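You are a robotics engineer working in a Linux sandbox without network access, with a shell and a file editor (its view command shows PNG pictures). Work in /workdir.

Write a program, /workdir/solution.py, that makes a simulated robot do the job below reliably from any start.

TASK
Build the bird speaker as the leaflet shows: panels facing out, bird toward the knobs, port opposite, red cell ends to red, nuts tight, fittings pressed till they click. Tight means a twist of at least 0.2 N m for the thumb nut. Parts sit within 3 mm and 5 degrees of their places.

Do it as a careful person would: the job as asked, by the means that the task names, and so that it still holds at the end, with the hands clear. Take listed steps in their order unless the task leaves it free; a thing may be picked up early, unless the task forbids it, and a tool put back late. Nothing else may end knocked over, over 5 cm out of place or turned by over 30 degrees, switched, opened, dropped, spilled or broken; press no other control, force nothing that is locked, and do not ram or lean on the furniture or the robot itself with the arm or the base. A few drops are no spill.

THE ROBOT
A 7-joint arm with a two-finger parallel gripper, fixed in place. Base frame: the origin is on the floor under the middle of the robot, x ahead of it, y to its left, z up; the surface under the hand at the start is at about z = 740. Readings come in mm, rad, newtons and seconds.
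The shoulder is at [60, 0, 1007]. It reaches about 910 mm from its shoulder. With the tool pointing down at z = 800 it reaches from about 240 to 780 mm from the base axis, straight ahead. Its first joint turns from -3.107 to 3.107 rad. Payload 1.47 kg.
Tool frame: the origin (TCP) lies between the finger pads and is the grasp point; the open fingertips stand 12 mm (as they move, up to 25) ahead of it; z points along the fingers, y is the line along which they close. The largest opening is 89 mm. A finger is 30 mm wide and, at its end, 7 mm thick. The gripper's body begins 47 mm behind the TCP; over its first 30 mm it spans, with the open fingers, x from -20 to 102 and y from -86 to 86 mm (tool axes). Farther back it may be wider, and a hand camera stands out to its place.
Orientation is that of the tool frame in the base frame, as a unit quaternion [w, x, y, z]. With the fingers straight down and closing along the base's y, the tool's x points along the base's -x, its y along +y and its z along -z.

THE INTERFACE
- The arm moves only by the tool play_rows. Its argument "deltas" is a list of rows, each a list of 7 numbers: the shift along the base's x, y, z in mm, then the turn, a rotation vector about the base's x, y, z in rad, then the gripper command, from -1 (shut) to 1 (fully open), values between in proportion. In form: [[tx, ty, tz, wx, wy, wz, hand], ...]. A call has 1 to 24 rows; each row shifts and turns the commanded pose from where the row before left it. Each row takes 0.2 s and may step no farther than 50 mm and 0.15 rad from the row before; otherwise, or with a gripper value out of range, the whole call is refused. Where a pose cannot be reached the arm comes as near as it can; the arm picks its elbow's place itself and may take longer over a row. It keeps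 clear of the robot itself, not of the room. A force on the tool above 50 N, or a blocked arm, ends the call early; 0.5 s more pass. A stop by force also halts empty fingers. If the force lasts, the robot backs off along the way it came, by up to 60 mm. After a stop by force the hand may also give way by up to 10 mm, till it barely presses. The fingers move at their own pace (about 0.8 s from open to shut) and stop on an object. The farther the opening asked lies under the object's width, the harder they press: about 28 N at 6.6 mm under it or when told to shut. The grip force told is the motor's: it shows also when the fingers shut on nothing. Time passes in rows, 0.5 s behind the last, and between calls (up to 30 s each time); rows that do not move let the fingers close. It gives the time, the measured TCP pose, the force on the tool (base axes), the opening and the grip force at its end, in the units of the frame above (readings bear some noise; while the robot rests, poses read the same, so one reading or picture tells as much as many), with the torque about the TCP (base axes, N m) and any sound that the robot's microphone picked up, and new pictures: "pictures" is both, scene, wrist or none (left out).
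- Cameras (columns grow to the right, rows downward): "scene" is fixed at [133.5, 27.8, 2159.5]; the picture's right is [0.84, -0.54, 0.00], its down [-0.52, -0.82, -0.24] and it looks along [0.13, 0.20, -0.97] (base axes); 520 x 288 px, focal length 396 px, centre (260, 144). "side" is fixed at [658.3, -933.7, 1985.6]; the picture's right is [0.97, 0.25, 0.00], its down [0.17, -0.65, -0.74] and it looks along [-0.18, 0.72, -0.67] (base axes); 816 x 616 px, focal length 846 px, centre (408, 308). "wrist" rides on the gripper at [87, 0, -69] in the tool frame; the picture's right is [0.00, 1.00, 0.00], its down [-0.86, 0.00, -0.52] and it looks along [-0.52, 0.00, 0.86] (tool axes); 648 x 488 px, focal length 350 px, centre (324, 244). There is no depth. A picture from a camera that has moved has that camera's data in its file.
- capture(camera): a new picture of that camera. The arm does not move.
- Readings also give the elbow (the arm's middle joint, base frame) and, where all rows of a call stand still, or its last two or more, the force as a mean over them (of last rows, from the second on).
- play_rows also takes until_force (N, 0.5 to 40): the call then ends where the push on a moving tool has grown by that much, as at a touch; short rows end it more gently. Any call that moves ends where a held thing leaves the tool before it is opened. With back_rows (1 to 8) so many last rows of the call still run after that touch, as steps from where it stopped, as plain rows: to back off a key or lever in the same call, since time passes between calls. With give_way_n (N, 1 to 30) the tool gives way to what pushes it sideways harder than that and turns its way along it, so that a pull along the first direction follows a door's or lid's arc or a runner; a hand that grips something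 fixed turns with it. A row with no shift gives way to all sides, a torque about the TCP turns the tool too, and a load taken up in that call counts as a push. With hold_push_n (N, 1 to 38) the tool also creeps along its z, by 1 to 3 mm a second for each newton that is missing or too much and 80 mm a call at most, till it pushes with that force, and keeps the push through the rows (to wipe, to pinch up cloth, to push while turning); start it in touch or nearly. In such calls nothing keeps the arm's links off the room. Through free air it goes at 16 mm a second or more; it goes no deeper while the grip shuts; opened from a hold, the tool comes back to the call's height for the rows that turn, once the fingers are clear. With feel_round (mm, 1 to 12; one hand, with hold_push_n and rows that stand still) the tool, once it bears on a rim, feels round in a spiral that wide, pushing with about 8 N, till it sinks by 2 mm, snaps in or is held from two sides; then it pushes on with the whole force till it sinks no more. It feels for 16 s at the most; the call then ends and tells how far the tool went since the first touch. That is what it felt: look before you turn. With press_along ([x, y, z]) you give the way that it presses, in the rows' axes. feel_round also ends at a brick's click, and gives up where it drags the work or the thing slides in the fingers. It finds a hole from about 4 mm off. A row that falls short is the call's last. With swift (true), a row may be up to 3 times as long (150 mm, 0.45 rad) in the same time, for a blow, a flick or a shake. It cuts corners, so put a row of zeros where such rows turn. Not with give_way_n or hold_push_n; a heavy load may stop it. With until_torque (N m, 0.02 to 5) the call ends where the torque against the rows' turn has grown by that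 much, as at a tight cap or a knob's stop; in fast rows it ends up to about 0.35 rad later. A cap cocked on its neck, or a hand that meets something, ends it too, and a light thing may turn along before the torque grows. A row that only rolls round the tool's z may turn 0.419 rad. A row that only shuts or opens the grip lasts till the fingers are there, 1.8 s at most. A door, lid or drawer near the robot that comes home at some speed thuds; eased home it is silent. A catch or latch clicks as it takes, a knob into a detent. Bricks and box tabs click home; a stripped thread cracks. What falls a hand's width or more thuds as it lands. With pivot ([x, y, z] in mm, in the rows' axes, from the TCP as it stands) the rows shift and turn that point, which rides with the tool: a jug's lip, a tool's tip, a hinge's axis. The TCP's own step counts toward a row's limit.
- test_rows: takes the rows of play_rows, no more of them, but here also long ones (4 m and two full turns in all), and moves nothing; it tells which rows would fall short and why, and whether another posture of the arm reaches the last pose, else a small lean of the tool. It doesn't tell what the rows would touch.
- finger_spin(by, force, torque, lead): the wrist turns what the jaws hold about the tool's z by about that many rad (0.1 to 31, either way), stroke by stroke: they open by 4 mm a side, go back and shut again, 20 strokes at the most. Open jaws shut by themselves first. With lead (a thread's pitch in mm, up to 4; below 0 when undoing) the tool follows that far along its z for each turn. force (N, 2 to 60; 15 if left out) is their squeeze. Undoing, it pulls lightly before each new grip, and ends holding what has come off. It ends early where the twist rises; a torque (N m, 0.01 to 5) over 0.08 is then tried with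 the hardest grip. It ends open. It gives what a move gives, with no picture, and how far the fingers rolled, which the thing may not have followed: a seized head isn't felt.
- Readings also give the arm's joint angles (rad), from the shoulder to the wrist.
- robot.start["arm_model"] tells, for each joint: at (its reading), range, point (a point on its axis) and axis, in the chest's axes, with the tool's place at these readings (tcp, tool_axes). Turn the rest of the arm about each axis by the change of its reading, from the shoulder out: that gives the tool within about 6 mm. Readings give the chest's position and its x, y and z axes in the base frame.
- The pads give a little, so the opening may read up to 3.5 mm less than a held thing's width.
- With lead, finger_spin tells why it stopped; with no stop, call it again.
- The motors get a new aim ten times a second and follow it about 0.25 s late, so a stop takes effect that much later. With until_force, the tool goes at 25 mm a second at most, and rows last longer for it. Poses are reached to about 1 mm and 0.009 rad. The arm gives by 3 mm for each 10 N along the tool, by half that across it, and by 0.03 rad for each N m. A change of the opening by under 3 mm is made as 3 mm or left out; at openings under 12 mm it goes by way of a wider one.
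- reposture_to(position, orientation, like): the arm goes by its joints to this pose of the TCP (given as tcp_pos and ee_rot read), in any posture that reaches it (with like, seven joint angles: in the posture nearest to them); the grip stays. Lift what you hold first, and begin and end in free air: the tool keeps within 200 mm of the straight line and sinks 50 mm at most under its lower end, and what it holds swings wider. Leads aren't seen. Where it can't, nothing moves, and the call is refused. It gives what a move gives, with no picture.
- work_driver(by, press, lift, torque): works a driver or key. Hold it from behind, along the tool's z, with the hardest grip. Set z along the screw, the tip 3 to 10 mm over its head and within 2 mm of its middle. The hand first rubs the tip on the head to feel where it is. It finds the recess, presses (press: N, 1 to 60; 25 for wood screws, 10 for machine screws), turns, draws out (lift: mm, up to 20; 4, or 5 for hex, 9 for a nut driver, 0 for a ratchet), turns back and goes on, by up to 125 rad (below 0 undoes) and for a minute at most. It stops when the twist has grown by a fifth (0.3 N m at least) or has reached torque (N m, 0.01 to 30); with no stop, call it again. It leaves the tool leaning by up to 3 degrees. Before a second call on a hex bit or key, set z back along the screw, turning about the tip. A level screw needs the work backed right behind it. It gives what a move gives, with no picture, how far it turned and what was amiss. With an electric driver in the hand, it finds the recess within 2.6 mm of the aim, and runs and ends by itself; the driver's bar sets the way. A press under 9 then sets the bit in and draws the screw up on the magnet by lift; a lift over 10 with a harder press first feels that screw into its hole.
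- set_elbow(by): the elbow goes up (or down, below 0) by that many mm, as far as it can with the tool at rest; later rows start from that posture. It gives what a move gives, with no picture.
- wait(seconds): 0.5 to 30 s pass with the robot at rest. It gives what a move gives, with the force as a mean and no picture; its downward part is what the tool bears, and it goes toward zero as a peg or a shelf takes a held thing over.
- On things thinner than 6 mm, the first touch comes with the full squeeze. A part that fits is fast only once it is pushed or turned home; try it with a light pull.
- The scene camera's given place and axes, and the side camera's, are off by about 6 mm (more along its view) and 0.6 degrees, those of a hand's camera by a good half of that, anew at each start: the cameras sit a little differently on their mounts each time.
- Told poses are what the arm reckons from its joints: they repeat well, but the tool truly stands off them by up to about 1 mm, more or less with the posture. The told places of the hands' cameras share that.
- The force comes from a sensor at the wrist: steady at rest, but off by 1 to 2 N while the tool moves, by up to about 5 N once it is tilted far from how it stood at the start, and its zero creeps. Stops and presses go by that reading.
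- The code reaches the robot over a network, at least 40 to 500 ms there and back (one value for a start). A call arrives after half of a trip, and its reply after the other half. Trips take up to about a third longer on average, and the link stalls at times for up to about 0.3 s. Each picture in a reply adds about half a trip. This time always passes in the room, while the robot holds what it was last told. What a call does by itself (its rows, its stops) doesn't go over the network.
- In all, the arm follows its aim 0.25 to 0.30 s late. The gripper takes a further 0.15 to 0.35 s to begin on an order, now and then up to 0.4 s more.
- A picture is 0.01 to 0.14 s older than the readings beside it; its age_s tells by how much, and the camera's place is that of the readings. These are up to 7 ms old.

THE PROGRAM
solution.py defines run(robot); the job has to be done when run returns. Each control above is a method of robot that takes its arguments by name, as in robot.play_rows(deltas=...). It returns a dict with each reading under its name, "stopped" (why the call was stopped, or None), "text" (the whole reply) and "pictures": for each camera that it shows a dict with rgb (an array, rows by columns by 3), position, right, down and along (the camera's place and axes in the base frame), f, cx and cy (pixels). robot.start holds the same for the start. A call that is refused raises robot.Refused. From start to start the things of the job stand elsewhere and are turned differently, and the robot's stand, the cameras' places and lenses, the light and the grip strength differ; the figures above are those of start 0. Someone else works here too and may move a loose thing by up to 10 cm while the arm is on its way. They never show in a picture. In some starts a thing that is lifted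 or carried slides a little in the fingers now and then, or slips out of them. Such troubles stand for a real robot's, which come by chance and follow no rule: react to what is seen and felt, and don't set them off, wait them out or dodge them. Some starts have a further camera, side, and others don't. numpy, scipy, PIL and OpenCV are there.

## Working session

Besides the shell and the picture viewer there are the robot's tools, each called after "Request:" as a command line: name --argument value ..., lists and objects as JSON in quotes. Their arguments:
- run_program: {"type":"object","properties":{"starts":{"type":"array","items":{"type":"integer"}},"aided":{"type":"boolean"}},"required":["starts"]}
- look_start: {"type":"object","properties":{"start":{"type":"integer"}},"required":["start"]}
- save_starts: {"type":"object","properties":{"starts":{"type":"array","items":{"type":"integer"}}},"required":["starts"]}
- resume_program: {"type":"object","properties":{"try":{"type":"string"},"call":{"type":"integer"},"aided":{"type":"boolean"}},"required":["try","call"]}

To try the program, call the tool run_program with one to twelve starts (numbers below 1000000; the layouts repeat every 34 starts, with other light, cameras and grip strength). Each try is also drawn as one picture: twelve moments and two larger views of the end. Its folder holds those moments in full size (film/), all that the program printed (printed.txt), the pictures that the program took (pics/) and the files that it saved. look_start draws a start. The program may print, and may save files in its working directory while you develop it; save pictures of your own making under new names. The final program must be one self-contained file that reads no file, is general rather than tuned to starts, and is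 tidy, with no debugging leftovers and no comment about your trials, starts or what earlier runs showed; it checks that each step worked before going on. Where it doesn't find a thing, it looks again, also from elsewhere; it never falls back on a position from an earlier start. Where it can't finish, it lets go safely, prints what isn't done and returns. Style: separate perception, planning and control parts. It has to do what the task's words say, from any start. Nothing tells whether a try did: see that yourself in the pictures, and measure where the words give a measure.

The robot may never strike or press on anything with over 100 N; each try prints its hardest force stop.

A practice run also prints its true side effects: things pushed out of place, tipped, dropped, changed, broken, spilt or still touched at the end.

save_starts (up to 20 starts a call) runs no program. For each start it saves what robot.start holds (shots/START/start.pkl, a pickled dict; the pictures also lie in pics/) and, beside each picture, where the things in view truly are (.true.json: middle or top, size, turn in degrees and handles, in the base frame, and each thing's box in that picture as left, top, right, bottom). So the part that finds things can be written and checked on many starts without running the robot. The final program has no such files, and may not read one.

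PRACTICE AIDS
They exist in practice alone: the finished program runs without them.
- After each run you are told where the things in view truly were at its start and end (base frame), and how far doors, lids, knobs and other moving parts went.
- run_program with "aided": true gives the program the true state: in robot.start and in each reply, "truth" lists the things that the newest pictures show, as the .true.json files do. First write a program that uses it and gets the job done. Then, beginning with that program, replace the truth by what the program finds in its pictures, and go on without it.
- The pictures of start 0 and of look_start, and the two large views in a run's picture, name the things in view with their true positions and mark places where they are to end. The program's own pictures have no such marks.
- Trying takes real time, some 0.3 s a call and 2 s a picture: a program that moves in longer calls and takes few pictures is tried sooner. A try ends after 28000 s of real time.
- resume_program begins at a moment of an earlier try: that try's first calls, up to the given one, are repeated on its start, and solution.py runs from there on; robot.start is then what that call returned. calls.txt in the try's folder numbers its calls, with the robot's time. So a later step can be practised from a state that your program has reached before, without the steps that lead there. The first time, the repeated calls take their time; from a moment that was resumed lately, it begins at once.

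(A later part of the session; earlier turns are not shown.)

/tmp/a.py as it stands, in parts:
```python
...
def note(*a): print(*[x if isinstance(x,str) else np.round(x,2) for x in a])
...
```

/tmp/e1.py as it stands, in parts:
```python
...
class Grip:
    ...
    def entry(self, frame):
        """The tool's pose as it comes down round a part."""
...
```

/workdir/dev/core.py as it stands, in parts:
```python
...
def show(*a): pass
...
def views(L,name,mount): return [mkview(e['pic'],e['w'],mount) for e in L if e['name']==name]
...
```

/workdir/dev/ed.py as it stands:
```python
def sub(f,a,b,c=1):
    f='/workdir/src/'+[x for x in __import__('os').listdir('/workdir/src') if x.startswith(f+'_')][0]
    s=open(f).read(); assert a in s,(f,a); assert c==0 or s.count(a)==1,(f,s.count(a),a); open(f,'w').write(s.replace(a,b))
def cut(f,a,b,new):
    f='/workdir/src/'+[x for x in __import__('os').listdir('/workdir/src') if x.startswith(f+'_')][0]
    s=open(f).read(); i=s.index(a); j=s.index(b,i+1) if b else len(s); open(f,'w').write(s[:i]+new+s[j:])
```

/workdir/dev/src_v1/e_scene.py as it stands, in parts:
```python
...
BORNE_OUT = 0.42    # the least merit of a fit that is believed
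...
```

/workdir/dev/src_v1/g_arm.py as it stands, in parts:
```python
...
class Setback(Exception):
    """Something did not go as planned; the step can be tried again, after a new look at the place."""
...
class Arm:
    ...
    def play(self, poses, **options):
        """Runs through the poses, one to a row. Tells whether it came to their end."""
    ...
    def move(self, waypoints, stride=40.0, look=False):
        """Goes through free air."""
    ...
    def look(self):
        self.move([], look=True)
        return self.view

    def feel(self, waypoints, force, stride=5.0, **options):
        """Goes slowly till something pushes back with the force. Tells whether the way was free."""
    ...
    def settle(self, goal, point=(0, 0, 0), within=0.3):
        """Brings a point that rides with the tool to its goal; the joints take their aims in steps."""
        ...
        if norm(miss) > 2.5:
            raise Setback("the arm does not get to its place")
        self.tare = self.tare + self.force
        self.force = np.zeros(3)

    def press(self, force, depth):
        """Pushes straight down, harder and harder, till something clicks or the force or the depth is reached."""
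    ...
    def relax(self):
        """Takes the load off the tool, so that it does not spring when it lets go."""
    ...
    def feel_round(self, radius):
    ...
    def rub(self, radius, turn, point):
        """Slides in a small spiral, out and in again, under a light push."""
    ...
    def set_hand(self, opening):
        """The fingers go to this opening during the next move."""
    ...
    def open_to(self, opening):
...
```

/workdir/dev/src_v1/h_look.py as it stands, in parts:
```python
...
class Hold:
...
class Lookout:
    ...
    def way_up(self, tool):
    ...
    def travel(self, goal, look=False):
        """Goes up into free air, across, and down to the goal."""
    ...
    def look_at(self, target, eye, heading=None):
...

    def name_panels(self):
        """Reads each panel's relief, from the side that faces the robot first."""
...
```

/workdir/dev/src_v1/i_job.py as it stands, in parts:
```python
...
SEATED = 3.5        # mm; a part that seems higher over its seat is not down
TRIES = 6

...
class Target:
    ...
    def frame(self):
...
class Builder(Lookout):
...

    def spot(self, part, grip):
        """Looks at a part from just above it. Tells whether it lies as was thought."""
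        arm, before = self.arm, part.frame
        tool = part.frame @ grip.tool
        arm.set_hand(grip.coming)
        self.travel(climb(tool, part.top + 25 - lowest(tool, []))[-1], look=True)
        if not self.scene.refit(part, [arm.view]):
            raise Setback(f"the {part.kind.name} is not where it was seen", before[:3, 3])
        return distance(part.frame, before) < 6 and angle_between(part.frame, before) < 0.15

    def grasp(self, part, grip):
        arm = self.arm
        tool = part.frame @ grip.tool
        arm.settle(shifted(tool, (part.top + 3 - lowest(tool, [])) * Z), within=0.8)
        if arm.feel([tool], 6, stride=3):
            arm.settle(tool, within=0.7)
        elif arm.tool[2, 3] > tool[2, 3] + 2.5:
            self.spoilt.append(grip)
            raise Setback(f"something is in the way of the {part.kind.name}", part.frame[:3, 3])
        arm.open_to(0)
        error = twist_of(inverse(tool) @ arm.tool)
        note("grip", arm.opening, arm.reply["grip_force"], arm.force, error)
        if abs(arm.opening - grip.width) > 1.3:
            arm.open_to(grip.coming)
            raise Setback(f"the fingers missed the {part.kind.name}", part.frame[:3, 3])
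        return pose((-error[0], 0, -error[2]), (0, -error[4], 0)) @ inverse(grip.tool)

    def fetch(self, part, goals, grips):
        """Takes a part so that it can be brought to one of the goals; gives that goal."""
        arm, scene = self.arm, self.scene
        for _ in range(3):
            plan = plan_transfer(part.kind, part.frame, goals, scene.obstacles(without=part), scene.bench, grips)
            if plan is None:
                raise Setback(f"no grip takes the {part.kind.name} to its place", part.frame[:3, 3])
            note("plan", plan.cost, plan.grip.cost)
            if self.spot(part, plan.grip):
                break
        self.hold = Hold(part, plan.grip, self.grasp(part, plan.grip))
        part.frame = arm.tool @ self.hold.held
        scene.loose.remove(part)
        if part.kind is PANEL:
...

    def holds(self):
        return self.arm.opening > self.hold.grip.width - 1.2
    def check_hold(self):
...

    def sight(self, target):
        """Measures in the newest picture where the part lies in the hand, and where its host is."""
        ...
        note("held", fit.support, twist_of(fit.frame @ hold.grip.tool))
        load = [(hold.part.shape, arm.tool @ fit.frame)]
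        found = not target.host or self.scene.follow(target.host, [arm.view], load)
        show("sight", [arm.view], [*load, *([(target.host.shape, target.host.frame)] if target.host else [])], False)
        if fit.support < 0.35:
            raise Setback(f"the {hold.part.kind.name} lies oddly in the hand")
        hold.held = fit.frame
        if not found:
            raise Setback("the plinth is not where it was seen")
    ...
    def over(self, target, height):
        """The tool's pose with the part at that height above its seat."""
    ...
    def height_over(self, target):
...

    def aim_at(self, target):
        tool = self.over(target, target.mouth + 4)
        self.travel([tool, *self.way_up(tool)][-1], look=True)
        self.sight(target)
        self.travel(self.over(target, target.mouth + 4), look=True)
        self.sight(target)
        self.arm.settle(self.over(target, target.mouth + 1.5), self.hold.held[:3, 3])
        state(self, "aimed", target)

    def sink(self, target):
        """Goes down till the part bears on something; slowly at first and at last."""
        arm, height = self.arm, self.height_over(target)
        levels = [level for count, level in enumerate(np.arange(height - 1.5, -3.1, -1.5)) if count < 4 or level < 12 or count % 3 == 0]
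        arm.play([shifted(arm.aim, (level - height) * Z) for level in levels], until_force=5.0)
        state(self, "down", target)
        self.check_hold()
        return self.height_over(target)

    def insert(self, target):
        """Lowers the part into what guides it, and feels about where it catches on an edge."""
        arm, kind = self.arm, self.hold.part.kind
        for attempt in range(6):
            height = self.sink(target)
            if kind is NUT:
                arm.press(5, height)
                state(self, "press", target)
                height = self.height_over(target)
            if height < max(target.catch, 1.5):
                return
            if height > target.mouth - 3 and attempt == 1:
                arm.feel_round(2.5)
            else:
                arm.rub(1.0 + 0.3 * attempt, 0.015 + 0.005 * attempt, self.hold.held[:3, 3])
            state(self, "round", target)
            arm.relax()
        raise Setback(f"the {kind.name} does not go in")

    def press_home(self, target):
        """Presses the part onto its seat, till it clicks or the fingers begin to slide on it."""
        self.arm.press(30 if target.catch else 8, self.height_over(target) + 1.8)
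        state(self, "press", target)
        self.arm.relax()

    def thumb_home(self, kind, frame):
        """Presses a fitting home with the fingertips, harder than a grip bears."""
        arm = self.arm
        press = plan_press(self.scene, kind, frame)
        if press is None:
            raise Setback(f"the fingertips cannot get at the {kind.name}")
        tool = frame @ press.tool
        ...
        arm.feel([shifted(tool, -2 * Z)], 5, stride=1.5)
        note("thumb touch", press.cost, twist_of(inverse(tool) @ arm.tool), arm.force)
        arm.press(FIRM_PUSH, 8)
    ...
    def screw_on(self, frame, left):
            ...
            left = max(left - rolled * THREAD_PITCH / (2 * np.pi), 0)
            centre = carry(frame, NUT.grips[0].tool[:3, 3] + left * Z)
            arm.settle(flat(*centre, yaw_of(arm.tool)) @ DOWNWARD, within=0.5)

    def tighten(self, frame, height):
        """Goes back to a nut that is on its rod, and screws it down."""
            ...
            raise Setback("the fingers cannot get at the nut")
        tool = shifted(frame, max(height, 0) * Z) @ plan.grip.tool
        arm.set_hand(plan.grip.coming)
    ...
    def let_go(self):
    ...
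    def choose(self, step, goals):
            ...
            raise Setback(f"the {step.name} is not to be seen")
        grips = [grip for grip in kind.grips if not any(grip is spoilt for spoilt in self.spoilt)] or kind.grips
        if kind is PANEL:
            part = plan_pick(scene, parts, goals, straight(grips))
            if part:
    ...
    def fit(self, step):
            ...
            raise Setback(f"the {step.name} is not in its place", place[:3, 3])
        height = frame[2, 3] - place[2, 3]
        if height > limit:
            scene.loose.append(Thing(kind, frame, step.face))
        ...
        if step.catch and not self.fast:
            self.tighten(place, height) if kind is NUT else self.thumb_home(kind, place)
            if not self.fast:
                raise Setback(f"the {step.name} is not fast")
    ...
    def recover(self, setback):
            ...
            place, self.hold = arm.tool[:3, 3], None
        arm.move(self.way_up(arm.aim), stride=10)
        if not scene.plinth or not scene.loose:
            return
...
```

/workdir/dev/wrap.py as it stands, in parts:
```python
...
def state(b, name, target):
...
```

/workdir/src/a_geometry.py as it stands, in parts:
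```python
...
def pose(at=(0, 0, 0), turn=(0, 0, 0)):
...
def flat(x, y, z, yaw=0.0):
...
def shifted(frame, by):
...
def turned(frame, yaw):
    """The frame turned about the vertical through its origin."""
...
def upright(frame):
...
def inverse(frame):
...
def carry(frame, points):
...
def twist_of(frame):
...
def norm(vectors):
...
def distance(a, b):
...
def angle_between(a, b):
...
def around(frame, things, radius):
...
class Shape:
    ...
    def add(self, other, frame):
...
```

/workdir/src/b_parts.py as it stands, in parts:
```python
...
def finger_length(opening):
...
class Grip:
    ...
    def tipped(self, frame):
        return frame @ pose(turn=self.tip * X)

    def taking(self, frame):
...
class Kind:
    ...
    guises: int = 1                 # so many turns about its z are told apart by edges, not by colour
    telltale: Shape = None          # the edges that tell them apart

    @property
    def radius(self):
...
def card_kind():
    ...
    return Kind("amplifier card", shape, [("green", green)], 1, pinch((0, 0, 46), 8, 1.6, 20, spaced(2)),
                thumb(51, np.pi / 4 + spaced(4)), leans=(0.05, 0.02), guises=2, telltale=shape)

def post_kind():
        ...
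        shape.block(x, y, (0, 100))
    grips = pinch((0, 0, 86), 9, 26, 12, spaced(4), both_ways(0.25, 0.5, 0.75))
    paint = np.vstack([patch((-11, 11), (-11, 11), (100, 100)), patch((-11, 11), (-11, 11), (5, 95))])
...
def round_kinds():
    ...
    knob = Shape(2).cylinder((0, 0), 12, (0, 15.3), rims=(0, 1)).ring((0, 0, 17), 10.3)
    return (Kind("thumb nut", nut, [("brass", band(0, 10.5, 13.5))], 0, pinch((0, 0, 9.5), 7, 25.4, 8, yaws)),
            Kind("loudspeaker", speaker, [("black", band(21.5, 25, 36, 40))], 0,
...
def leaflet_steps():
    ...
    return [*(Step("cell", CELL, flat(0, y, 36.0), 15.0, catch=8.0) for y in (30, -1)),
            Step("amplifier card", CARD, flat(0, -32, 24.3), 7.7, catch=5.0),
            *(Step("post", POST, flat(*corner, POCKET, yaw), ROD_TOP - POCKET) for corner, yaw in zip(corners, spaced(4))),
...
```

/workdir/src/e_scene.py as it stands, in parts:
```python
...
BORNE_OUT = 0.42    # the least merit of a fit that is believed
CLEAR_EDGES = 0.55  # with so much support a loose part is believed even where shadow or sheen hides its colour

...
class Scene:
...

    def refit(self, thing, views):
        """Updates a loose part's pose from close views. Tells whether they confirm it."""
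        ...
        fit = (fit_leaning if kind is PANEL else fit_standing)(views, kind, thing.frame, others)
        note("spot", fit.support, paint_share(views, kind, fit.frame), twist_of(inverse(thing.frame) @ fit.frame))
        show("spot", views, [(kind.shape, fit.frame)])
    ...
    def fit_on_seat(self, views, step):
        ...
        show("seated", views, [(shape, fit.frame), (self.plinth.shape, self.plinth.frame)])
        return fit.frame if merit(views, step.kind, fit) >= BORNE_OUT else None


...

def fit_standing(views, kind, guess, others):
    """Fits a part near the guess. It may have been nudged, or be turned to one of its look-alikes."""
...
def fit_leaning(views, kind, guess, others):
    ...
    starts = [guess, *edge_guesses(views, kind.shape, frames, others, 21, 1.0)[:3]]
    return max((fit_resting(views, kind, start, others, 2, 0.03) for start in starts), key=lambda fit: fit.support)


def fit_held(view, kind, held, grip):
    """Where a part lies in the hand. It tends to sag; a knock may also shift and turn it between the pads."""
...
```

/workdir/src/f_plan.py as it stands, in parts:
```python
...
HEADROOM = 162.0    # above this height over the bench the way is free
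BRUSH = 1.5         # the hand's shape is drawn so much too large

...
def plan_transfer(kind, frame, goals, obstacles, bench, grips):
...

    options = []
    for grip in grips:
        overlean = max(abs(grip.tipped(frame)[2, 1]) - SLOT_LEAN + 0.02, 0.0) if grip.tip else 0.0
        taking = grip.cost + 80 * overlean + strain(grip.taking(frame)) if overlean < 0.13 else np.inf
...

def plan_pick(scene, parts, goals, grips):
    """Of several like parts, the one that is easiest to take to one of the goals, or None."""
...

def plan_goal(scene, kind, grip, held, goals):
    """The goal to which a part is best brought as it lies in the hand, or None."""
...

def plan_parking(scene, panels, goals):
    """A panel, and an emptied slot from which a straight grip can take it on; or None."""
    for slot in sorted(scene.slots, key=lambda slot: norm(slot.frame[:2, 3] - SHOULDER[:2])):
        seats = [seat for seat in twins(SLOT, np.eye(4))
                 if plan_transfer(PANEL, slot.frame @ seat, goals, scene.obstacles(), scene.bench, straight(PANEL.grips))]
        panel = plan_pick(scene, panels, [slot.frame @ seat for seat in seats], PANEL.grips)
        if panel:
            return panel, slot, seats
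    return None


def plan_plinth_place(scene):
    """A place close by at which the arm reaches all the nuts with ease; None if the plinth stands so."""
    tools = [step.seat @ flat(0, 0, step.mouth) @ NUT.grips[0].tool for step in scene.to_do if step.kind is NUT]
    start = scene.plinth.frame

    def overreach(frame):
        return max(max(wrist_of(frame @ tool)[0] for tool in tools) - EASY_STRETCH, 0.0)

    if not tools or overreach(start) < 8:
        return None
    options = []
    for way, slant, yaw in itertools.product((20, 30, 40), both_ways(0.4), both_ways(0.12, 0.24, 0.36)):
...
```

```bash
cd /workdir; for r in 1 2 3 4 6 7; do echo "--- $r"; grep -h -E "=====| round | down |SETBACK" runs/019_start$r/log.txt | awk '/=====/{name=$4; next} / down /{d=$0; if(p){print name, "   then", $3,$4,$5; p=0}; next} / round /{split(d,a," "); printf "%s %s down %s %s %s -> round %s %s %s;", $1, name, a[3],a[4],a[5], $3,$4,$5; p=1} /SETBACK/{print}' | cut -c1-130 | head -22; done
```

```text
--- 1
79 amplifier down [0.4 0.5 7.3 -> round [-0.2 0.3 6.8;amplifier    then [-0.5 0.5 7.0
83 amplifier down [-0.5 0.5 7.0 -> round [-0.1 1.9 4.3;amplifier    then [0.0 1.2 4.4
115 post down [-0.4 -0.7 3.6 -> round [-1.2 -0.5 -0.6;post    then [-0.9 -0.5 -0.6
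239 bird down [-0.9 1.1 90.2 -> round [-1.9 1.7 90.3;bird    then [-2.1 1.4 90.3
242 bird down [-2.1 1.4 90.3 -> round [-2.5 1.1 90.0;bird    then [-2.5 1.1 90.2
244 bird down [-2.5 1.1 90.2 -> round [-2.8 1.5 90.1;bird    then [-3.2 1.1 90.5
249 bird down [-3.2 1.1 90.5 -> round [-3.5 1.3 90.3;bird    then [-3.5 1.2 90.5
254 bird down [-3.5 1.2 90.5 -> round [-4.6 0.9 90.6;bird    then [-4.4 0.9 90.8
259 bird down [-4.4 0.9 90.8 -> round [-5.0 1.0 90.9;261 SETBACK the panel does not go in None
bird    then [-0.2 1.0 91.9
276 bird down [-0.2 1.0 91.9 -> round [-0.1 0.9 91.6;bird    then [-0.5 0.7 91.5
281 bird down [-0.5 0.7 91.5 -> round [-0.4 1.7 91.4;bird    then [-0.4 1.0 90.9
285 bird down [-0.4 1.0 90.9 -> round [-0.0 1.2 90.5;bird    then [0.3 0.6 90.6
289 bird down [0.3 0.6 90.6 -> round [0.6 1.2 89.8;bird    then [0.7 1.6 89.7
292 bird down [0.7 1.6 89.7 -> round [1.0 1.0 89.5;bird    then [1.2 1.2 89.4
296 bird down [1.2 1.2 89.4 -> round [1.3 1.1 89.1;298 SETBACK the panel does not go in None
bird    then [0.1 0.3 1.3
325 SETBACK the panel is not where it was seen [ 84.61 590.39 746.27]
375 SETBACK the panel is not where it was seen [ 57.34 736.46 746.47]
438 thumb down [-0.1 0.7 8.9 -> round [-1.1 0.8 6.6;thumb    then [-1.1 0.7 6.6
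584 grille down [0.7 -0.1 7.8 -> round [0.0 -0.5 0.7;grille    then [-0.3 -0.3 0.8
627 SETBACK the knob is not where it was seen [485.37 123.17 746.37]
--- 2
83 amplifier down [-0.2 0.5 6.8 -> round [-0.1 0.7 6.6;amplifier    then [-0.0 0.8 6.6
85 amplifier down [-0.0 0.8 6.6 -> round [0.1 -0.5 4.0;amplifier    then [0.1 -0.6 4.0
193 post down [-0.4 -0.4 3.2 -> round [-0.4 -0.1 -0.6;post    then [-0.5 -0.1 -0.6
289 rosette down [0.4 0.0 9.9 -> round [-0.0 -0.2 10.1;rosette    then [0.3 -0.2 10.0
291 rosette down [0.3 -0.2 10.0 -> round [-2.7 -3.9 0.6;rosette    then [-2.8 -3.7 0.6
318 rosette down [3.7 -0.2 71.9 -> round [3.9 -0.2 69.3;rosette    then [3.8 -0.4 68.8
321 rosette down [3.8 -0.4 68.8 -> round [3.5 -0.3 68.8;rosette    then [3.4 -0.4 67.9
326 rosette down [3.4 -0.4 67.9 -> round [3.9 -0.4 67.4;rosette    then [3.8 -0.3 67.3
329 rosette down [3.8 -0.3 67.3 -> round [4.5 -0.7 66.1;rosette    then [4.7 -0.5 65.1
334 rosette down [4.7 -0.5 65.1 -> round [5.7 -1.1 63.0;rosette    then [5.7 -1.2 62.5
337 rosette down [5.7 -1.2 62.5 -> round [6.2 -0.9 59.6;339 SETBACK the panel does not go in None
rosette    then [-0.3 -0.7 41.4
351 rosette down [-0.3 -0.7 41.4 -> round [0.6 -0.2 33.4;rosette    then [0.9 -0.2 23.6
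354 rosette down [0.9 -0.2 23.6 -> round [1.3 -0.3 13.6;rosette    then [1.2 -0.7 0.1
370 SETBACK the panel is not where it was seen [215.51 827.37 745.13]
392 rosette down [-0.0 -0.8 6.0 -> round [-0.7 0.1 0.1;rosette    then [-0.9 -0.0 0.2
504 SETBACK the thumb nut is not where it was seen [512.89 238.89 745.53]
--- 3
84 amplifier down [0.6 0.1 6.8 -> round [0.7 0.5 6.5;amplifier    then [0.7 0.3 6.5
86 amplifier down [0.7 0.3 6.5 -> round [0.4 -0.6 4.2;amplifier    then [0.6 -0.2 4.4
162 SETBACK the post is not where it was seen [-35.33 648.41 745.82]
232 bird down [1.6 -0.1 88.0 -> round [2.1 0.0 87.9;bird    then [2.0 0.3 87.8
234 bird down [2.0 0.3 87.8 -> round [2.3 0.4 87.9;bird    then [2.2 0.4 88.0
239 bird down [2.2 0.4 88.0 -> round [3.4 -0.3 88.6;bird    then [3.5 -0.1 88.6
241 bird down [3.5 -0.1 88.6 -> round [4.0 -0.3 88.7;bird    then [3.9 -0.4 88.6
244 bird down [3.9 -0.4 88.6 -> round [4.4 0.1 88.6;bird    then [4.5 0.4 88.8
248 bird down [4.5 0.4 88.8 -> round [5.5 0.4 88.6;249 SETBACK the panel does not go in None
bird    then [0.5 -0.6 92.5
262 bird down [0.5 -0.6 92.5 -> round [0.2 -0.7 92.4;bird    then [1.0 -0.4 91.9
264 bird down [1.0 -0.4 91.9 -> round [1.3 -0.2 92.1;bird    then [1.6 -0.6 91.3
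269 bird down [1.6 -0.6 91.3 -> round [1.6 -0.8 91.4;bird    then [1.9 -1.4 90.7
274 bird down [1.9 -1.4 90.7 -> round [1.9 -1.2 90.6;bird    then [2.1 -1.3 90.3
277 bird down [2.1 -1.3 90.3 -> round [2.7 -1.2 90.2;bird    then [2.9 -1.4 89.9
280 bird down [2.9 -1.4 89.9 -> round [3.1 -0.6 90.1;281 SETBACK the panel does not go in None
bird    then [-0.1 -0.4 -1.1
--- 4
29 cell down [-0.4 0.1 13.6 -> round [0.4 -0.1 5.5;cell    then [0.5 -0.1 5.0
76 amplifier down [-0.7 0.0 7.9 -> round [-0.6 0.3 8.0;amplifier    then [-0.6 0.0 7.5
78 amplifier down [-0.6 0.0 7.5 -> round [0.8 1.7 2.4;amplifier    then [0.8 1.1 2.4
242 SETBACK the panel is not where it was seen [164.66 724.23 746.43]
264 rosette down [2.5 0.2 94.0 -> round [2.5 0.5 93.4;rosette    then [3.0 0.9 93.1
266 rosette down [3.0 0.9 93.1 -> round [0.8 1.1 80.6;rosette    then [0.4 1.7 79.0
269 rosette down [0.4 1.7 79.0 -> round [1.4 1.3 78.5;rosette    then [0.8 1.5 77.8
271 rosette down [0.8 1.5 77.8 -> round [1.8 2.0 76.7;rosette    then [1.3 1.4 75.9
273 rosette down [1.3 1.4 75.9 -> round [0.4 2.2 72.9;rosette    then [0.7 1.8 65.5
279 rosette down [0.7 1.8 65.5 -> round [0.3 2.2 65.4;280 SETBACK the panel does not go in None
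296 SETBACK the arm does not get to its place None
rosette    then [-1.3 0.3 10.0
319 rosette down [-1.3 0.3 10.0 -> round [-1.6 1.0 10.1;rosette    then [-1.5 1.3 10.1
326 rosette down [-1.5 1.3 10.1 -> round [-2.4 3.5 10.2;rosette    then [-1.9 4.0 10.5
332 rosette down [-1.9 4.0 10.5 -> round [-4.0 4.9 10.3;rosette    then [-5.1 5.5 10.5
339 rosette down [-5.1 5.5 10.5 -> round [-5.9 6.2 10.4;rosette    then [-6.7 7.3 10.5
346 rosette down [-6.7 7.3 10.5 -> round [-6.6 8.6 10.6;rosette    then [-6.8 9.6 10.4
353 rosette down [-6.8 9.6 10.4 -> round [-7.7 9.9 10.5;358 SETBACK the panel does not go in None
374 SETBACK the arm does not get to its place None
398 SETBACK the arm does not get to its place None
--- 6
56 cell down [0.3 -0.4 12.5 -> round [0.7 -0.4 3.6;cell    then [0.7 -0.3 2.6
75 SETBACK the amplifier card has left the fingers None
99 amplifier down [-1.1 -0.8 8.8 -> round [-1.2 -2.9 10.0;amplifier    then [-0.9 -3.4 10.5
101 amplifier down [-0.9 -3.4 10.5 -> round [-1.2 -5.2 8.2;amplifier    then [-0.9 -5.6 7.1
103 amplifier down [-0.9 -5.6 7.1 -> round [-1.0 -7.3 7.2;amplifier    then [-0.9 -7.4 7.3
106 amplifier down [-0.9 -7.4 7.3 -> round [-0.8 -6.4 7.8;amplifier    then [-1.0 -5.6 7.6
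109 amplifier down [-1.0 -5.6 7.6 -> round [-1.0 -6.0 8.0;amplifier    then [-0.7 -6.5 7.5
112 amplifier down [-0.7 -6.5 7.5 -> round [-0.5 -5.2 8.1;112 SETBACK the amplifier card does not go in None
amplifier    then [-1.1 -0.5 8.0
128 amplifier down [-1.1 -0.5 8.0 -> round [-1.3 -2.2 9.2;amplifier    then [-1.4 -2.3 9.4
130 amplifier down [-1.4 -2.3 9.4 -> round [-1.3 -2.5 7.6;amplifier    then [-1.4 -1.3 6.3
132 amplifier down [-1.4 -1.3 6.3 -> round [-1.5 -1.0 6.4;amplifier    then [-1.3 -0.3 6.4
134 amplifier down [-1.3 -0.3 6.4 -> round [-1.2 -1.0 6.6;amplifier    then [-1.2 -0.8 6.5
136 amplifier down [-1.2 -0.8 6.5 -> round [-1.2 -1.2 6.6;amplifier    then [-1.2 -0.7 6.6
138 amplifier down [-1.2 -0.7 6.6 -> round [-1.3 -0.6 6.7;138 SETBACK the amplifier card does not go in None
amplifier    then [0.6 0.9 1.2
170 amplifier down [-0.1 -0.4 6.8 -> round [-0.1 -0.4 6.5;amplifier    then [0.0 -0.4 6.6
173 amplifier down [0.0 -0.4 6.6 -> round [-0.0 -2.9 5.0;amplifier    then [0.4 -1.5 6.3
180 amplifier down [0.4 -1.5 6.3 -> round [1.0 -2.1 5.9;amplifier    then [1.3 -1.5 6.3
183 amplifier down [1.3 -1.5 6.3 -> round [1.0 -2.2 5.8;amplifier    then [1.0 -1.5 6.0
188 amplifier down [1.0 -1.5 6.0 -> round [1.0 -1.6 5.7;amplifier    then [1.0 -1.7 6.0
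191 amplifier down [1.0 -1.7 6.0 -> round [1.3 -1.3 5.7;191 SETBACK the amplifier card does not go in None
--- 7
86 amplifier down [1.0 -0.4 7.3 -> round [0.6 -0.3 6.4;amplifier    then [0.9 -0.4 6.9
89 amplifier down [0.9 -0.4 6.9 -> round [0.5 0.5 4.7;amplifier    then [0.5 0.2 4.7
246 bird down [0.3 -0.2 98.8 -> round [0.9 0.2 98.8;bird    then [-0.6 1.2 99.6
251 bird down [-0.6 1.2 99.6 -> round [-3.3 3.6 84.1;bird    then [-5.5 4.0 85.5
256 bird down [-5.5 4.0 85.5 -> round [-6.7 4.7 85.9;bird    then [-8.6 5.0 87.0
261 bird down [-8.6 5.0 87.0 -> round [-9.9 4.9 87.3;bird    then [-10.7 5.5 88.1
266 bird down [-10.7 5.5 88.1 -> round [-13.2 5.3 88.7;bird    then [-14.4 5.6 89.6
270 bird down [-14.4 5.6 89.6 -> round [-15.4 5.5 90.0;273 SETBACK the panel does not go in None
bird    then [0.3 -0.8 65.0
289 bird down [0.3 -0.8 65.0 -> round [-0.2 -0.0 64.1;bird    then [-0.3 -0.0 63.8
291 bird down [-0.3 -0.0 63.8 -> round [-0.5 0.3 62.4;bird    then [-0.6 0.4 62.2
295 bird down [-0.6 0.4 62.2 -> round [-1.4 0.2 59.1;bird    then [-1.3 0.1 58.1
298 bird down [-1.3 0.1 58.1 -> round [-2.0 1.2 55.5;bird    then [-2.1 0.7 53.7
303 bird down [-2.1 0.7 53.7 -> round [-2.9 1.1 49.5;bird    then [-2.9 0.9 49.3
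305 bird down [-2.9 0.9 49.3 -> round [-3.4 0.0 43.6;306 SETBACK the panel does not go in None
bird    then [-0.2 -0.4 -0.8
367 rosette down [-1.0 0.3 7.9 -> round [-1.4 1.2 7.9;rosette    then [-1.2 0.6 0.0
379 SETBACK the panel is not where it was seen [299.28 669.13 746.  ]
409 SETBACK no grip takes the panel to its place [270.88 809.84 746.  ]
430 SETBACK no view of the place can be had None
434 SETBACK no view of the place can be had None
438 SETBACK no view of the place can be had None
```

```bash
cd /workdir; cat > /tmp/e3.py <<'EOF'
exec(open('/workdir/dev/ed.py').read())
# ---- parts
sub('b','''        return frame @ pose(turn=self.tip * X)
''','''        return frame @ pose(turn=self.tip * np.cross(self.tool[:3, 1], Z))
''')
sub('b','''    grips = pinch((0, 0, 86), 9, 26, 12, spaced(4), both_ways(0.25, 0.5, 0.75))''','''    grips = tipping(pinch((0, 0, 86), 9, 26, 12, spaced(4), both_ways(0.25, 0.5, 0.75, 1.0)), 0.06, 0.12)''')
sub('b','''    telltale: Shape = None          # the edges that tell them apart
''','''    telltale: Shape = None          # the edges that tell them apart
    snug: float = 0.0               # the push that it takes to enter its seat
''')
sub('b','guises=2, telltale=shape)','guises=2, telltale=shape, snug=12.0)')
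sub('b','0, pinch((0, 0, 9.5), 7, 25.4, 8, yaws)),','0, pinch((0, 0, 9.5), 7, 25.4, 8, yaws), snug=5.0),')
sub('b','flat(0, -32, 24.3), 7.7, catch=5.0)','flat(0, -32, 24.3), 7.7, catch=5.5)')
sub('f','overlean = max(abs(grip.tipped(frame)[2, 1]) - SLOT_LEAN + 0.02, 0.0)','overlean = max(norm(grip.tipped(frame)[:2, 2]) - SLOT_LEAN + 0.02, 0.0)')
# ---- scene
cut('e','    def refit(','        note("spot"','''    def refit(self, thing, views, fitter):
        """Updates a loose part's pose from close views. Tells whether they confirm it."""
        kind = thing.kind
        fit = fitter(views, kind, thing.frame, around(thing.frame, self.obstacles(without=thing), 300))
''')
sub('e','''        return fit.frame if merit(views, step.kind, fit) >= BORNE_OUT else None
''','''        clear = step.kind in CASE and fit.support >= CLEAR_EDGES
        return fit.frame if clear or merit(views, step.kind, fit) >= BORNE_OUT else None
''')
sub('e','# with so much support a loose part is believed even where shadow or sheen hides its colour','# with so much support a part is believed even where shadow or sheen hides its colour')
sub('e','def fit_standing(','''def fit_close(views, kind, guess, others):
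    """Fits a part that has hardly moved since it was last seen."""
    return fit_resting(views, kind, guess, others, 2, 0.03)


def fit_standing(''')
sub('e','max((fit_resting(views, kind, start, others, 2, 0.03) for start in starts)','max((fit_close(views, kind, start, others) for start in starts)')
cut('e','def fit_held(',None,'''def fit_held(view, kind, held, grip, others):
    """Where a part lies in the hand. It tends to sag; a knock may also shift and turn it between the pads."""
    down = -view.tool[2, :3]
    pads = view.tool @ pose((0, 0, finger_length(grip.width) - 5), np.arctan2(down[0], down[2]) * Y)
    slides = np.stack(np.meshgrid(np.arange(-10, 10.1, 0.5), 0.0, np.arange(-10, 14.1, 0.5)), -1).reshape(-1, 3)
    angles = np.linspace(-0.3, 0.3, 21)
    frames = [pads @ pose(turn=angle * Y) @ inverse(pads) @ view.tool @ held for angle in angles]
    shifts, expected = slides @ pads[:3, :3].T, len(visible_edges(view, kind.shape, view.tool @ held, others)[0])
    shares = np.array([edge_share([view], kind.shape, frame, others, shifts, expected) for frame in frames])
    oddness = np.add.outer(40 * np.abs(angles), np.abs(slides[:, 0]) + np.maximum(0.15 * slides[:, 2], -slides[:, 2]))
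    swing, shift = np.unravel_index(np.argmax(shares - 0.03 * np.log1p(oddness)), shares.shape)
    guess = shifted(frames[swing], shifts[shift])
    fit = fit_shape([view], kind.shape, guess, [0.5, 0.6, 1.0, 0.004, 0.012, 0.004], others, 2.0, inverse(guess) @ pads)
    return Fit(inverse(view.tool) @ fit.frame, fit.support)
''')
# ---- planning
cut('f','def plan_pick(','def plan_goal(','''def plan_pick(scene, parts, goals, grips, limit=np.inf):
    """Of several like parts, the one that is easiest to take to one of the goals; None if none costs under the limit."""
    plans = [(plan_transfer(part.kind, part.frame, goals, scene.obstacles(without=part), scene.bench, grips), part) for part in parts]
    return min(((plan.cost, part) for plan, part in plans if plan and plan.cost < limit),
               key=lambda entry: entry[0], default=(None, None))[1]


''')
cut('f','def plan_parking(','def plan_plinth_place(','''def plan_parking(scene, panels, goals):
    """A panel, and an emptied slot from which a straight grip can take it on; or None."""
    for slot in sorted(scene.slots, key=lambda slot: norm(slot.frame[:2, 3] - SHOULDER[:2])):
        seats = [seat for seat in twins(SLOT, np.eye(4))
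                 if plan_pick(scene, [Thing(PANEL, slot.frame @ seat)], goals, straight(PANEL.grips), EASY_PLAN)]
        panel = plan_pick(scene, panels, [slot.frame @ seat for seat in seats], PANEL.grips)
        if panel:
            return panel, slot, seats
    return None


''')
sub('f','BRUSH = 1.5 ','EASY_PLAN = 8.0     # a plan that costs more comes close to an obstacle or to the end of the reach\nBRUSH = 1.5 ')
cut('f','def plan_plinth_place(','    options = []\n    for way','''def plan_plinth_place(scene):
    """A place close by at which the arm reaches all the nuts and panels with ease; None if the plinth stands so."""
    tools = [step.seat @ flat(0, 0, step.mouth) @ step.kind.grips[0].tool for step in scene.to_do if step.kind in (NUT, PANEL)]
    start = scene.plinth.frame

    def overreach(frame):
        return max(max(wrist_of(frame @ tool)[0] for tool in tools) - EASY_STRETCH, 0.0)

    if not tools or overreach(start) < 8:
        return None
''')
# ---- arm
sub('g','''            raise Setback("the arm does not get to its place")
        self.tare''','''            raise Setback("the arm does not get to its place")

    def zero(self):
        """Takes the present force reading for no force."""
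        self.tare''')
sub('g','''        self.move([], look=True)
        return self.view''','''        self.play([self.aim], pictures="wrist")
        return self.view''')
# ---- look
cut('h','    def name_panels(',None,'''    def face_panel(self, panel, side=0):
        """Looks at the near or the far side of a panel, where its lean shows. Gives the view and the side's frame."""
        turn = sorted(spaced(2), key=lambda turn: turned(panel.frame, turn)[:2, 1] @ (SHOULDER - panel.frame[:3, 3])[:2])[side]
        front = turned(upright(panel.frame), turn)
        view = self.look_at(carry(front, (0, 0, 55)), carry(front, (0, -170, 260)))
        if not panel.face:
            panel.frame = panel.frame @ flat(0, 0, 0, turn)
        if not self.scene.refit(panel, [view], fit_leaning):
            raise Setback("a panel is not where it was seen", front[:3, 3])
        return view

    def name_panels(self):
        """Reads each panel's relief, from the side that faces the robot first."""
        for panel in (panel for panel in self.scene.all_of(PANEL) if not panel.face):
            readings = []
            for side in (0, 1):
                readings.append((*read_panel(self.face_panel(panel, side), panel.frame), panel.frame))
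                if readings[-1][0] > PLAIN_BACK:
                    break
            _, panel.face, panel.frame = max(readings, key=lambda reading: reading[0])
''')
sub('h',' Gives the view and the side\'s frame."""','"""')
# ---- job
cut('i','    def spot(','    def holds(','''    def spot(self, part, grip):
        """Looks at a part from just above it. Tells whether it lies as was thought."""
        arm, before = self.arm, part.frame
        tool = grip.taking(part.frame)
        arm.set_hand(grip.coming)
        self.travel(climb(tool, part.top + 25 - lowest(tool, []))[-1], look=True)
        if not self.scene.refit(part, [arm.view], fit_close if part.kind is PANEL else fit_standing):
            raise Setback(f"the {part.kind.name} is not where it was seen", before[:3, 3])
        return distance(part.frame, before) < 6 and angle_between(part.frame, before) < 0.15

    def grasp(self, part, grip):
        """Comes down round a part and shuts the fingers. Gives the part's pose in the hand."""
        arm = self.arm
        tool = grip.taking(part.frame)
        arm.settle(climb(tool, part.top + 3 - lowest(tool, []))[-1], within=0.8)
        arm.zero()
        if arm.feel([tool], 6, stride=3):
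            arm.settle(tool, within=0.7)
        elif arm.tool[2, 3] > tool[2, 3] + 2.5:
            self.spoilt.append(grip)
            raise Setback(f"something is in the way of the {part.kind.name}", part.frame[:3, 3])
        arm.open_to(0)
        error = twist_of(inverse(tool) @ arm.tool)
        note("grip", arm.opening, arm.reply["grip_force"], arm.force, error)
        if abs(arm.opening - grip.width) > 1.3:
            arm.open_to(grip.coming)
            raise Setback(f"the fingers missed the {part.kind.name}", part.frame[:3, 3])
        return pose((-error[0], 0, -error[2]), (0, -error[4], 0)) @ inverse(grip.tool)

    def fetch(self, part, goals, grips):
        """Takes a part so that it can be brought to one of the goals; gives that goal."""
        arm, scene = self.arm, self.scene
        if part.kind is PANEL:
            self.face_panel(part)
        for _ in range(3):
            plan = plan_transfer(part.kind, part.frame, goals, scene.obstacles(without=part), scene.bench, grips)
            if plan is None:
                raise Setback(f"no grip takes the {part.kind.name} to its place", part.frame[:3, 3])
            note("plan", plan.cost, plan.grip.cost, plan.grip.tip, np.arccos(-plan.grip.tool[2, 2]))
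            if self.spot(part, plan.grip):
                break
        self.hold = Hold(part, plan.grip, self.grasp(part, plan.grip))
        scene.loose.remove(part)
        if part.kind is PANEL:
            scene.slots.append(Thing(SLOT, upright(part.frame)))
        arm.feel([shifted(arm.aim, 15 * Z)], 25)
        self.fast_at = arm.clicks
        self.check_hold()
        return plan.goal

''')
cut('i','    def sight(','        load = ','''    def measure(self, others=()):
        """Measures in the newest picture where the part lies in the hand. Tells whether it shows there."""
        hold = self.hold
        self.check_hold()
        fit = fit_held(self.arm.view, hold.part.kind, hold.held, hold.grip, others)
        note("held", fit.support, twist_of(fit.frame @ hold.grip.tool))
        if fit.support > 0.35:
            hold.held = fit.frame
        return fit.support > 0.35

    def sight(self, target):
        """Measures in the newest picture where the part lies in the hand, and where its host is."""
        arm, hold = self.arm, self.hold
        measured = self.measure()
''')
sub('i','load = [(hold.part.shape, arm.tool @ fit.frame)]','load = [(hold.part.shape, arm.tool @ hold.held)]')
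sub('i','''        if fit.support < 0.35:
            raise Setback(f"the {hold.part.kind.name} lies oddly in the hand")
        hold.held = fit.frame
''','''        if not measured:
            raise Setback(f"the {hold.part.kind.name} lies oddly in the hand")
''')
cut('i','    def aim_at(','    def sink(','''    def aim_at(self, target):
        """Brings the part just over the mouth of its seat. The last stretch is felt, as the part may have sagged."""
        arm = self.arm
        tool = self.over(target, target.mouth + 4)
        self.travel([tool, *self.way_up(tool)][-1], look=True)
        self.sight(target)
        for _ in range(3):
            self.travel(climb(self.over(target, target.mouth + 4), 10)[-1], look=True)
            self.sight(target)
            arm.zero()
            if arm.feel([self.over(target, target.mouth + 2)], 4, stride=3):
                arm.settle(self.over(target, target.mouth + 1.5), self.hold.held[:3, 3])
                state(self, "aimed", target)
                return
            state(self, "early", target)
        raise Setback(f"something is in the {self.hold.part.kind.name}'s way")

''')
cut('i','    def insert(','    def press_home(','''    def insert(self, target):
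        """Lowers the part into what guides it, and feels about where it catches on an edge."""
        arm, hold, kind = self.arm, self.hold, self.hold.part.kind
        inside = max(target.catch, 1.5)
        for attempt in range(4):
            height = self.sink(target)
            if kind.snug or inside < height < target.mouth - 15:
                arm.press(kind.snug or 10, height)
                state(self, "press", target)
                arm.relax()
            if self.fast:
                return
            if kind is CARD or self.height_over(target) > inside:
                arm.look()
                self.measure(around(target.frame, self.scene.obstacles(), 200))
                show("stuck", [arm.view], [(kind.shape, arm.tool @ hold.held)])
                state(self, "measured", target)
            height = self.height_over(target)
            if height < inside:
                return
            if attempt == 3 or kind is PANEL and height > target.mouth - 15 and hold.tries < 2:
                break
            if height > target.mouth - 3 and attempt == 1:
                arm.feel_round(2.5)
            else:
                arm.rub(1.0 + 0.3 * attempt, 0.015 + 0.005 * attempt, hold.held[:3, 3])
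            state(self, "round", target)
            arm.relax()
        raise Setback(f"the {kind.name} does not go in")

''')
cut('i','    def thumb_home(','        note("thumb touch"','''    def thumb_home(self, kind, frame, height):
        """Presses a fitting home with the fingertips, harder than a grip bears."""
        arm = self.arm
        press = plan_press(self.scene, kind, frame)
        if press is None:
            raise Setback(f"the fingertips cannot get at the {kind.name}")
        tool = frame @ press.tool
        arm.open_to(0)
        self.travel(shifted(tool, (height + 12) * Z))
        arm.settle(shifted(tool, (height + 4) * Z), within=0.6)
        arm.zero()
        arm.feel([shifted(tool, -2 * Z)], 5, stride=1.5)
''')
sub('i','''            centre = carry(frame, NUT.grips[0].tool[:3, 3] + left * Z)
''','''            centre = carry(frame, NUT.grips[0].tool[:3, 3] + (left + 2.5) * Z)
''')
sub('i','tool = shifted(frame, max(height, 0) * Z) @ plan.grip.tool','tool = shifted(frame, (height + 2.5) * Z) @ plan.grip.tool')
sub('i','''        height = frame[2, 3] - place[2, 3]
''','''        height = max(frame[2, 3] - place[2, 3], 0.0)
''')
sub('i','''            self.tighten(place, height) if kind is NUT else self.thumb_home(kind, place)
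''','''            if kind is NUT:
                self.tighten(place, height)
            else:
                self.thumb_home(kind, place, height)
''')
sub('i','part = plan_pick(scene, parts, goals, straight(grips))','part = plan_pick(scene, parts, goals, straight(grips), EASY_PLAN)')
sub('i','grips = [grip for grip in kind.grips if not any(grip is spoilt for spoilt in self.spoilt)] or kind.grips','grips = [grip for grip in kind.grips if grip not in self.spoilt] or kind.grips')
sub('i','''        arm.move(self.way_up(arm.aim), stride=10)
''','''        if self.hold and not arm.feel(self.way_up(arm.aim), 7) and self.holds():
            note("jammed", arm.force)
            self.let_go()
        arm.move(self.way_up(arm.aim), stride=10)
''')
sub('i','TRIES = 6','TRIES = 8')
EOF
python3 /tmp/e3.py && python3 dev/build.py && python3 -c "import solution"; rm -f log.txt trace.txt; grep -n "def run" -A14 src/i_job.py | head -5; cat dev/build.py
```

```text
404:    def run(self):
405-        scene = self.scene
406-        if scene.plinth or (self.persist(self.survey) and self.persist(self.draw_plinth_closer)):
407-            while scene.to_do:
408-                step = scene.to_do[0]
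import sys,glob,pickle,base64,argparse
a=argparse.ArgumentParser(); a.add_argument('--run'); a.add_argument('--step',type=int); a.add_argument('--stop',type=int,default=99); a.add_argument('--extra'); a=a.parse_args()
s=''.join(open(f).read() for f in sorted(glob.glob('/workdir/src/[a-y]_*.py')))+open('/workdir/dev/wrap.py').read()
st=''
if a.run:
    S=[x for x in pickle.load(open(glob.glob(f'/workdir/runs/{a.run}*/states.pkl')[0],'rb')) if x['built']==a.step][0]
    st=base64.b64encode(pickle.dumps(S)).decode(); print('resume at call',S['call'])
s+=f'\nSTATE={st!r}\nSTOP={a.stop}\n'
if a.extra: s+=open(a.extra).read()
open('/workdir/solution.py','w').write(s); compile(s,'s','exec')
```

```bash
cd /workdir; python3 dev/build.py --stop 11
```

```text
(no output)
```

Request:
run_program --starts '[7,4]' --aided true

```text
start 7: the program ran to its end; ended at 787 s after 393 calls; force stops 0; side effects: none; picture: runs/020_start7/film.png
truly, at the start (base frame, mm): speaker plinth middle [457.0, 489.0, 809.0], turned 60.0 degrees; corner post middle [111.0, 696.0, 796.0], turned -46.0 degrees; corner post middle [225.0, 628.0, 796.0], turned -128.0 degrees; corner post middle [198.0, 671.0, 796.0], turned 172.0 degrees; corner post middle [237.0, 567.0, 796.0], turned -46.0 degrees; bird panel middle [204.0, 744.0, 793.0], turned -46.0 degrees; port panel middle [291.0, 662.0, 793.0], turned -46.0 degrees; rosette panel middle [268.0, 807.0, 793.0], turned -46.0 degrees; rosette panel middle [352.0, 721.0, 793.0], turned -46.0 degrees; top board middle [679.0, 330.0, 761.0], turned -38.0 degrees; small loudspeaker middle [792.0, 288.0, 764.0], turned -38.0 degrees; brass grille middle [748.0, 229.0, 752.0], turned -38.0 degrees; amplifier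 card middle [576.0, 268.0, 771.0], turned -38.0 degrees; battery cell middle [650.0, 229.0, 755.0], turned -38.0 degrees; wooden knob middle [711.0, 172.0, 754.0], turned -38.0 degrees; battery cell middle [629.0, 202.0, 755.0], turned -38.0 degrees
truly, at the end (base frame, mm): speaker plinth middle [443.0, 469.0, 809.0], turned 60.0 degrees; corner post middle [402.0, 558.0, 809.0], turned -120.0 degrees; corner post middle [443.0, 404.0, 809.0], turned 59.0 degrees; corner post middle [347.0, 461.0, 809.0], turned -30.0 degrees; corner post middle [499.0, 501.0, 809.0], turned 149.0 degrees; bird panel middle [473.0, 451.0, 811.0], turned 60.0 degrees; port panel middle [373.0, 510.0, 811.0], turned -120.0 degrees; rosette panel middle [394.0, 431.0, 811.0], turned -30.0 degrees; rosette panel middle [452.0, 532.0, 811.0], turned 150.0 degrees; top board middle [679.0, 330.0, 761.0], turned -38.0 degrees; small loudspeaker middle [792.0, 288.0, 764.0], turned -38.0 degrees; brass grille middle [748.0, 229.0, 752.0], turned -38.0 degrees; amplifier card middle [455.0, 462.0, 790.0], turned 60.0 degrees; battery cell middle [397.0, 496.0, 776.0], turned 60.0 degrees; wooden knob middle [711.0, 172.0, 754.0], turned -38.0 degrees; battery cell middle [424.0, 480.0, 776.0], turned 60.0 degrees
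built 11

start 4: the program ran to its end; ended at 1854 s after 603 calls; force stops 0; side effects: none; picture: runs/020_start4/film.png
truly, at the start (base frame, mm): speaker plinth middle [252.0, 478.0, 809.0], turned -100.0 degrees; corner post middle [-76.0, 695.0, 796.0], turned -45.0 degrees; corner post middle [-26.0, 729.0, 796.0], turned 111.0 degrees; corner post middle [9.0, 610.0, 796.0], turned 45.0 degrees; corner post middle [52.0, 568.0, 796.0], turned -45.0 degrees; bird panel middle [16.0, 745.0, 793.0], turned -45.0 degrees; port panel middle [105.0, 663.0, 793.0], turned -45.0 degrees; rosette panel middle [80.0, 808.0, 793.0], turned -45.0 degrees; rosette panel middle [164.0, 723.0, 793.0], turned -45.0 degrees; top board middle [491.0, 342.0, 761.0], turned -50.0 degrees; small loudspeaker middle [594.0, 278.0, 764.0], turned -50.0 degrees; brass grille middle [538.0, 229.0, 752.0], turned -50.0 degrees; amplifier card middle [377.0, 302.0, 771.0], turned -50.0 degrees; battery cell middle [443.0, 249.0, 755.0], turned -50.0 degrees; wooden knob middle [490.0, 181.0, 754.0], turned -50.0 degrees; battery cell middle [417.0, 227.0, 755.0], turned -50.0 degrees
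truly, at the end (base frame, mm): speaker plinth middle [252.0, 478.0, 809.0], turned -100.0 degrees; corner post middle [321.0, 409.0, 809.0], turned 80.0 degrees; corner post middle [340.0, 520.0, 809.0], turned 171.0 degrees; corner post middle [211.0, 428.0, 809.0], turned -9.0 degrees; corner post middle [229.0, 538.0, 809.0], turned -101.0 degrees; bird panel middle [60.0, 772.0, 761.0], turned -45.0 degrees; port panel middle [333.0, 464.0, 811.0], turned 80.0 degrees; rosette panel middle [217.0, 483.0, 811.0], turned -99.0 degrees; rosette panel middle [266.0, 416.0, 811.0], turned -9.0 degrees; top board middle [491.0, 342.0, 761.0], turned -50.0 degrees; small loudspeaker middle [594.0, 278.0, 764.0], turned -50.0 degrees; brass grille middle [539.0, 229.0, 752.0], turned -50.0 degrees; amplifier card middle [238.0, 480.0, 791.0], turned -99.0 degrees; battery cell middle [304.0, 469.0, 776.0], turned -99.0 degrees; wooden knob middle [490.0, 181.0, 754.0], turned -50.0 degrees; battery cell middle [274.0, 474.0, 776.0], turned -99.0 degrees
Setback: the arm was stopped: stopped in row 5: the held thing left the tool; the commanded pose is now the measured one.
Setback: the rosette panel is not to be seen.
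Setback: the rosette panel is not to be seen.
Setback: the rosette panel is not to be seen.
Setback: the rosette panel is not to be seen.
Setback: the rosette panel is not to be seen.
Setback: the rosette panel is not to be seen.
Setback: the rosette panel is not to be seen.
Setback: the rosette panel is not to be seen.
built 10
```

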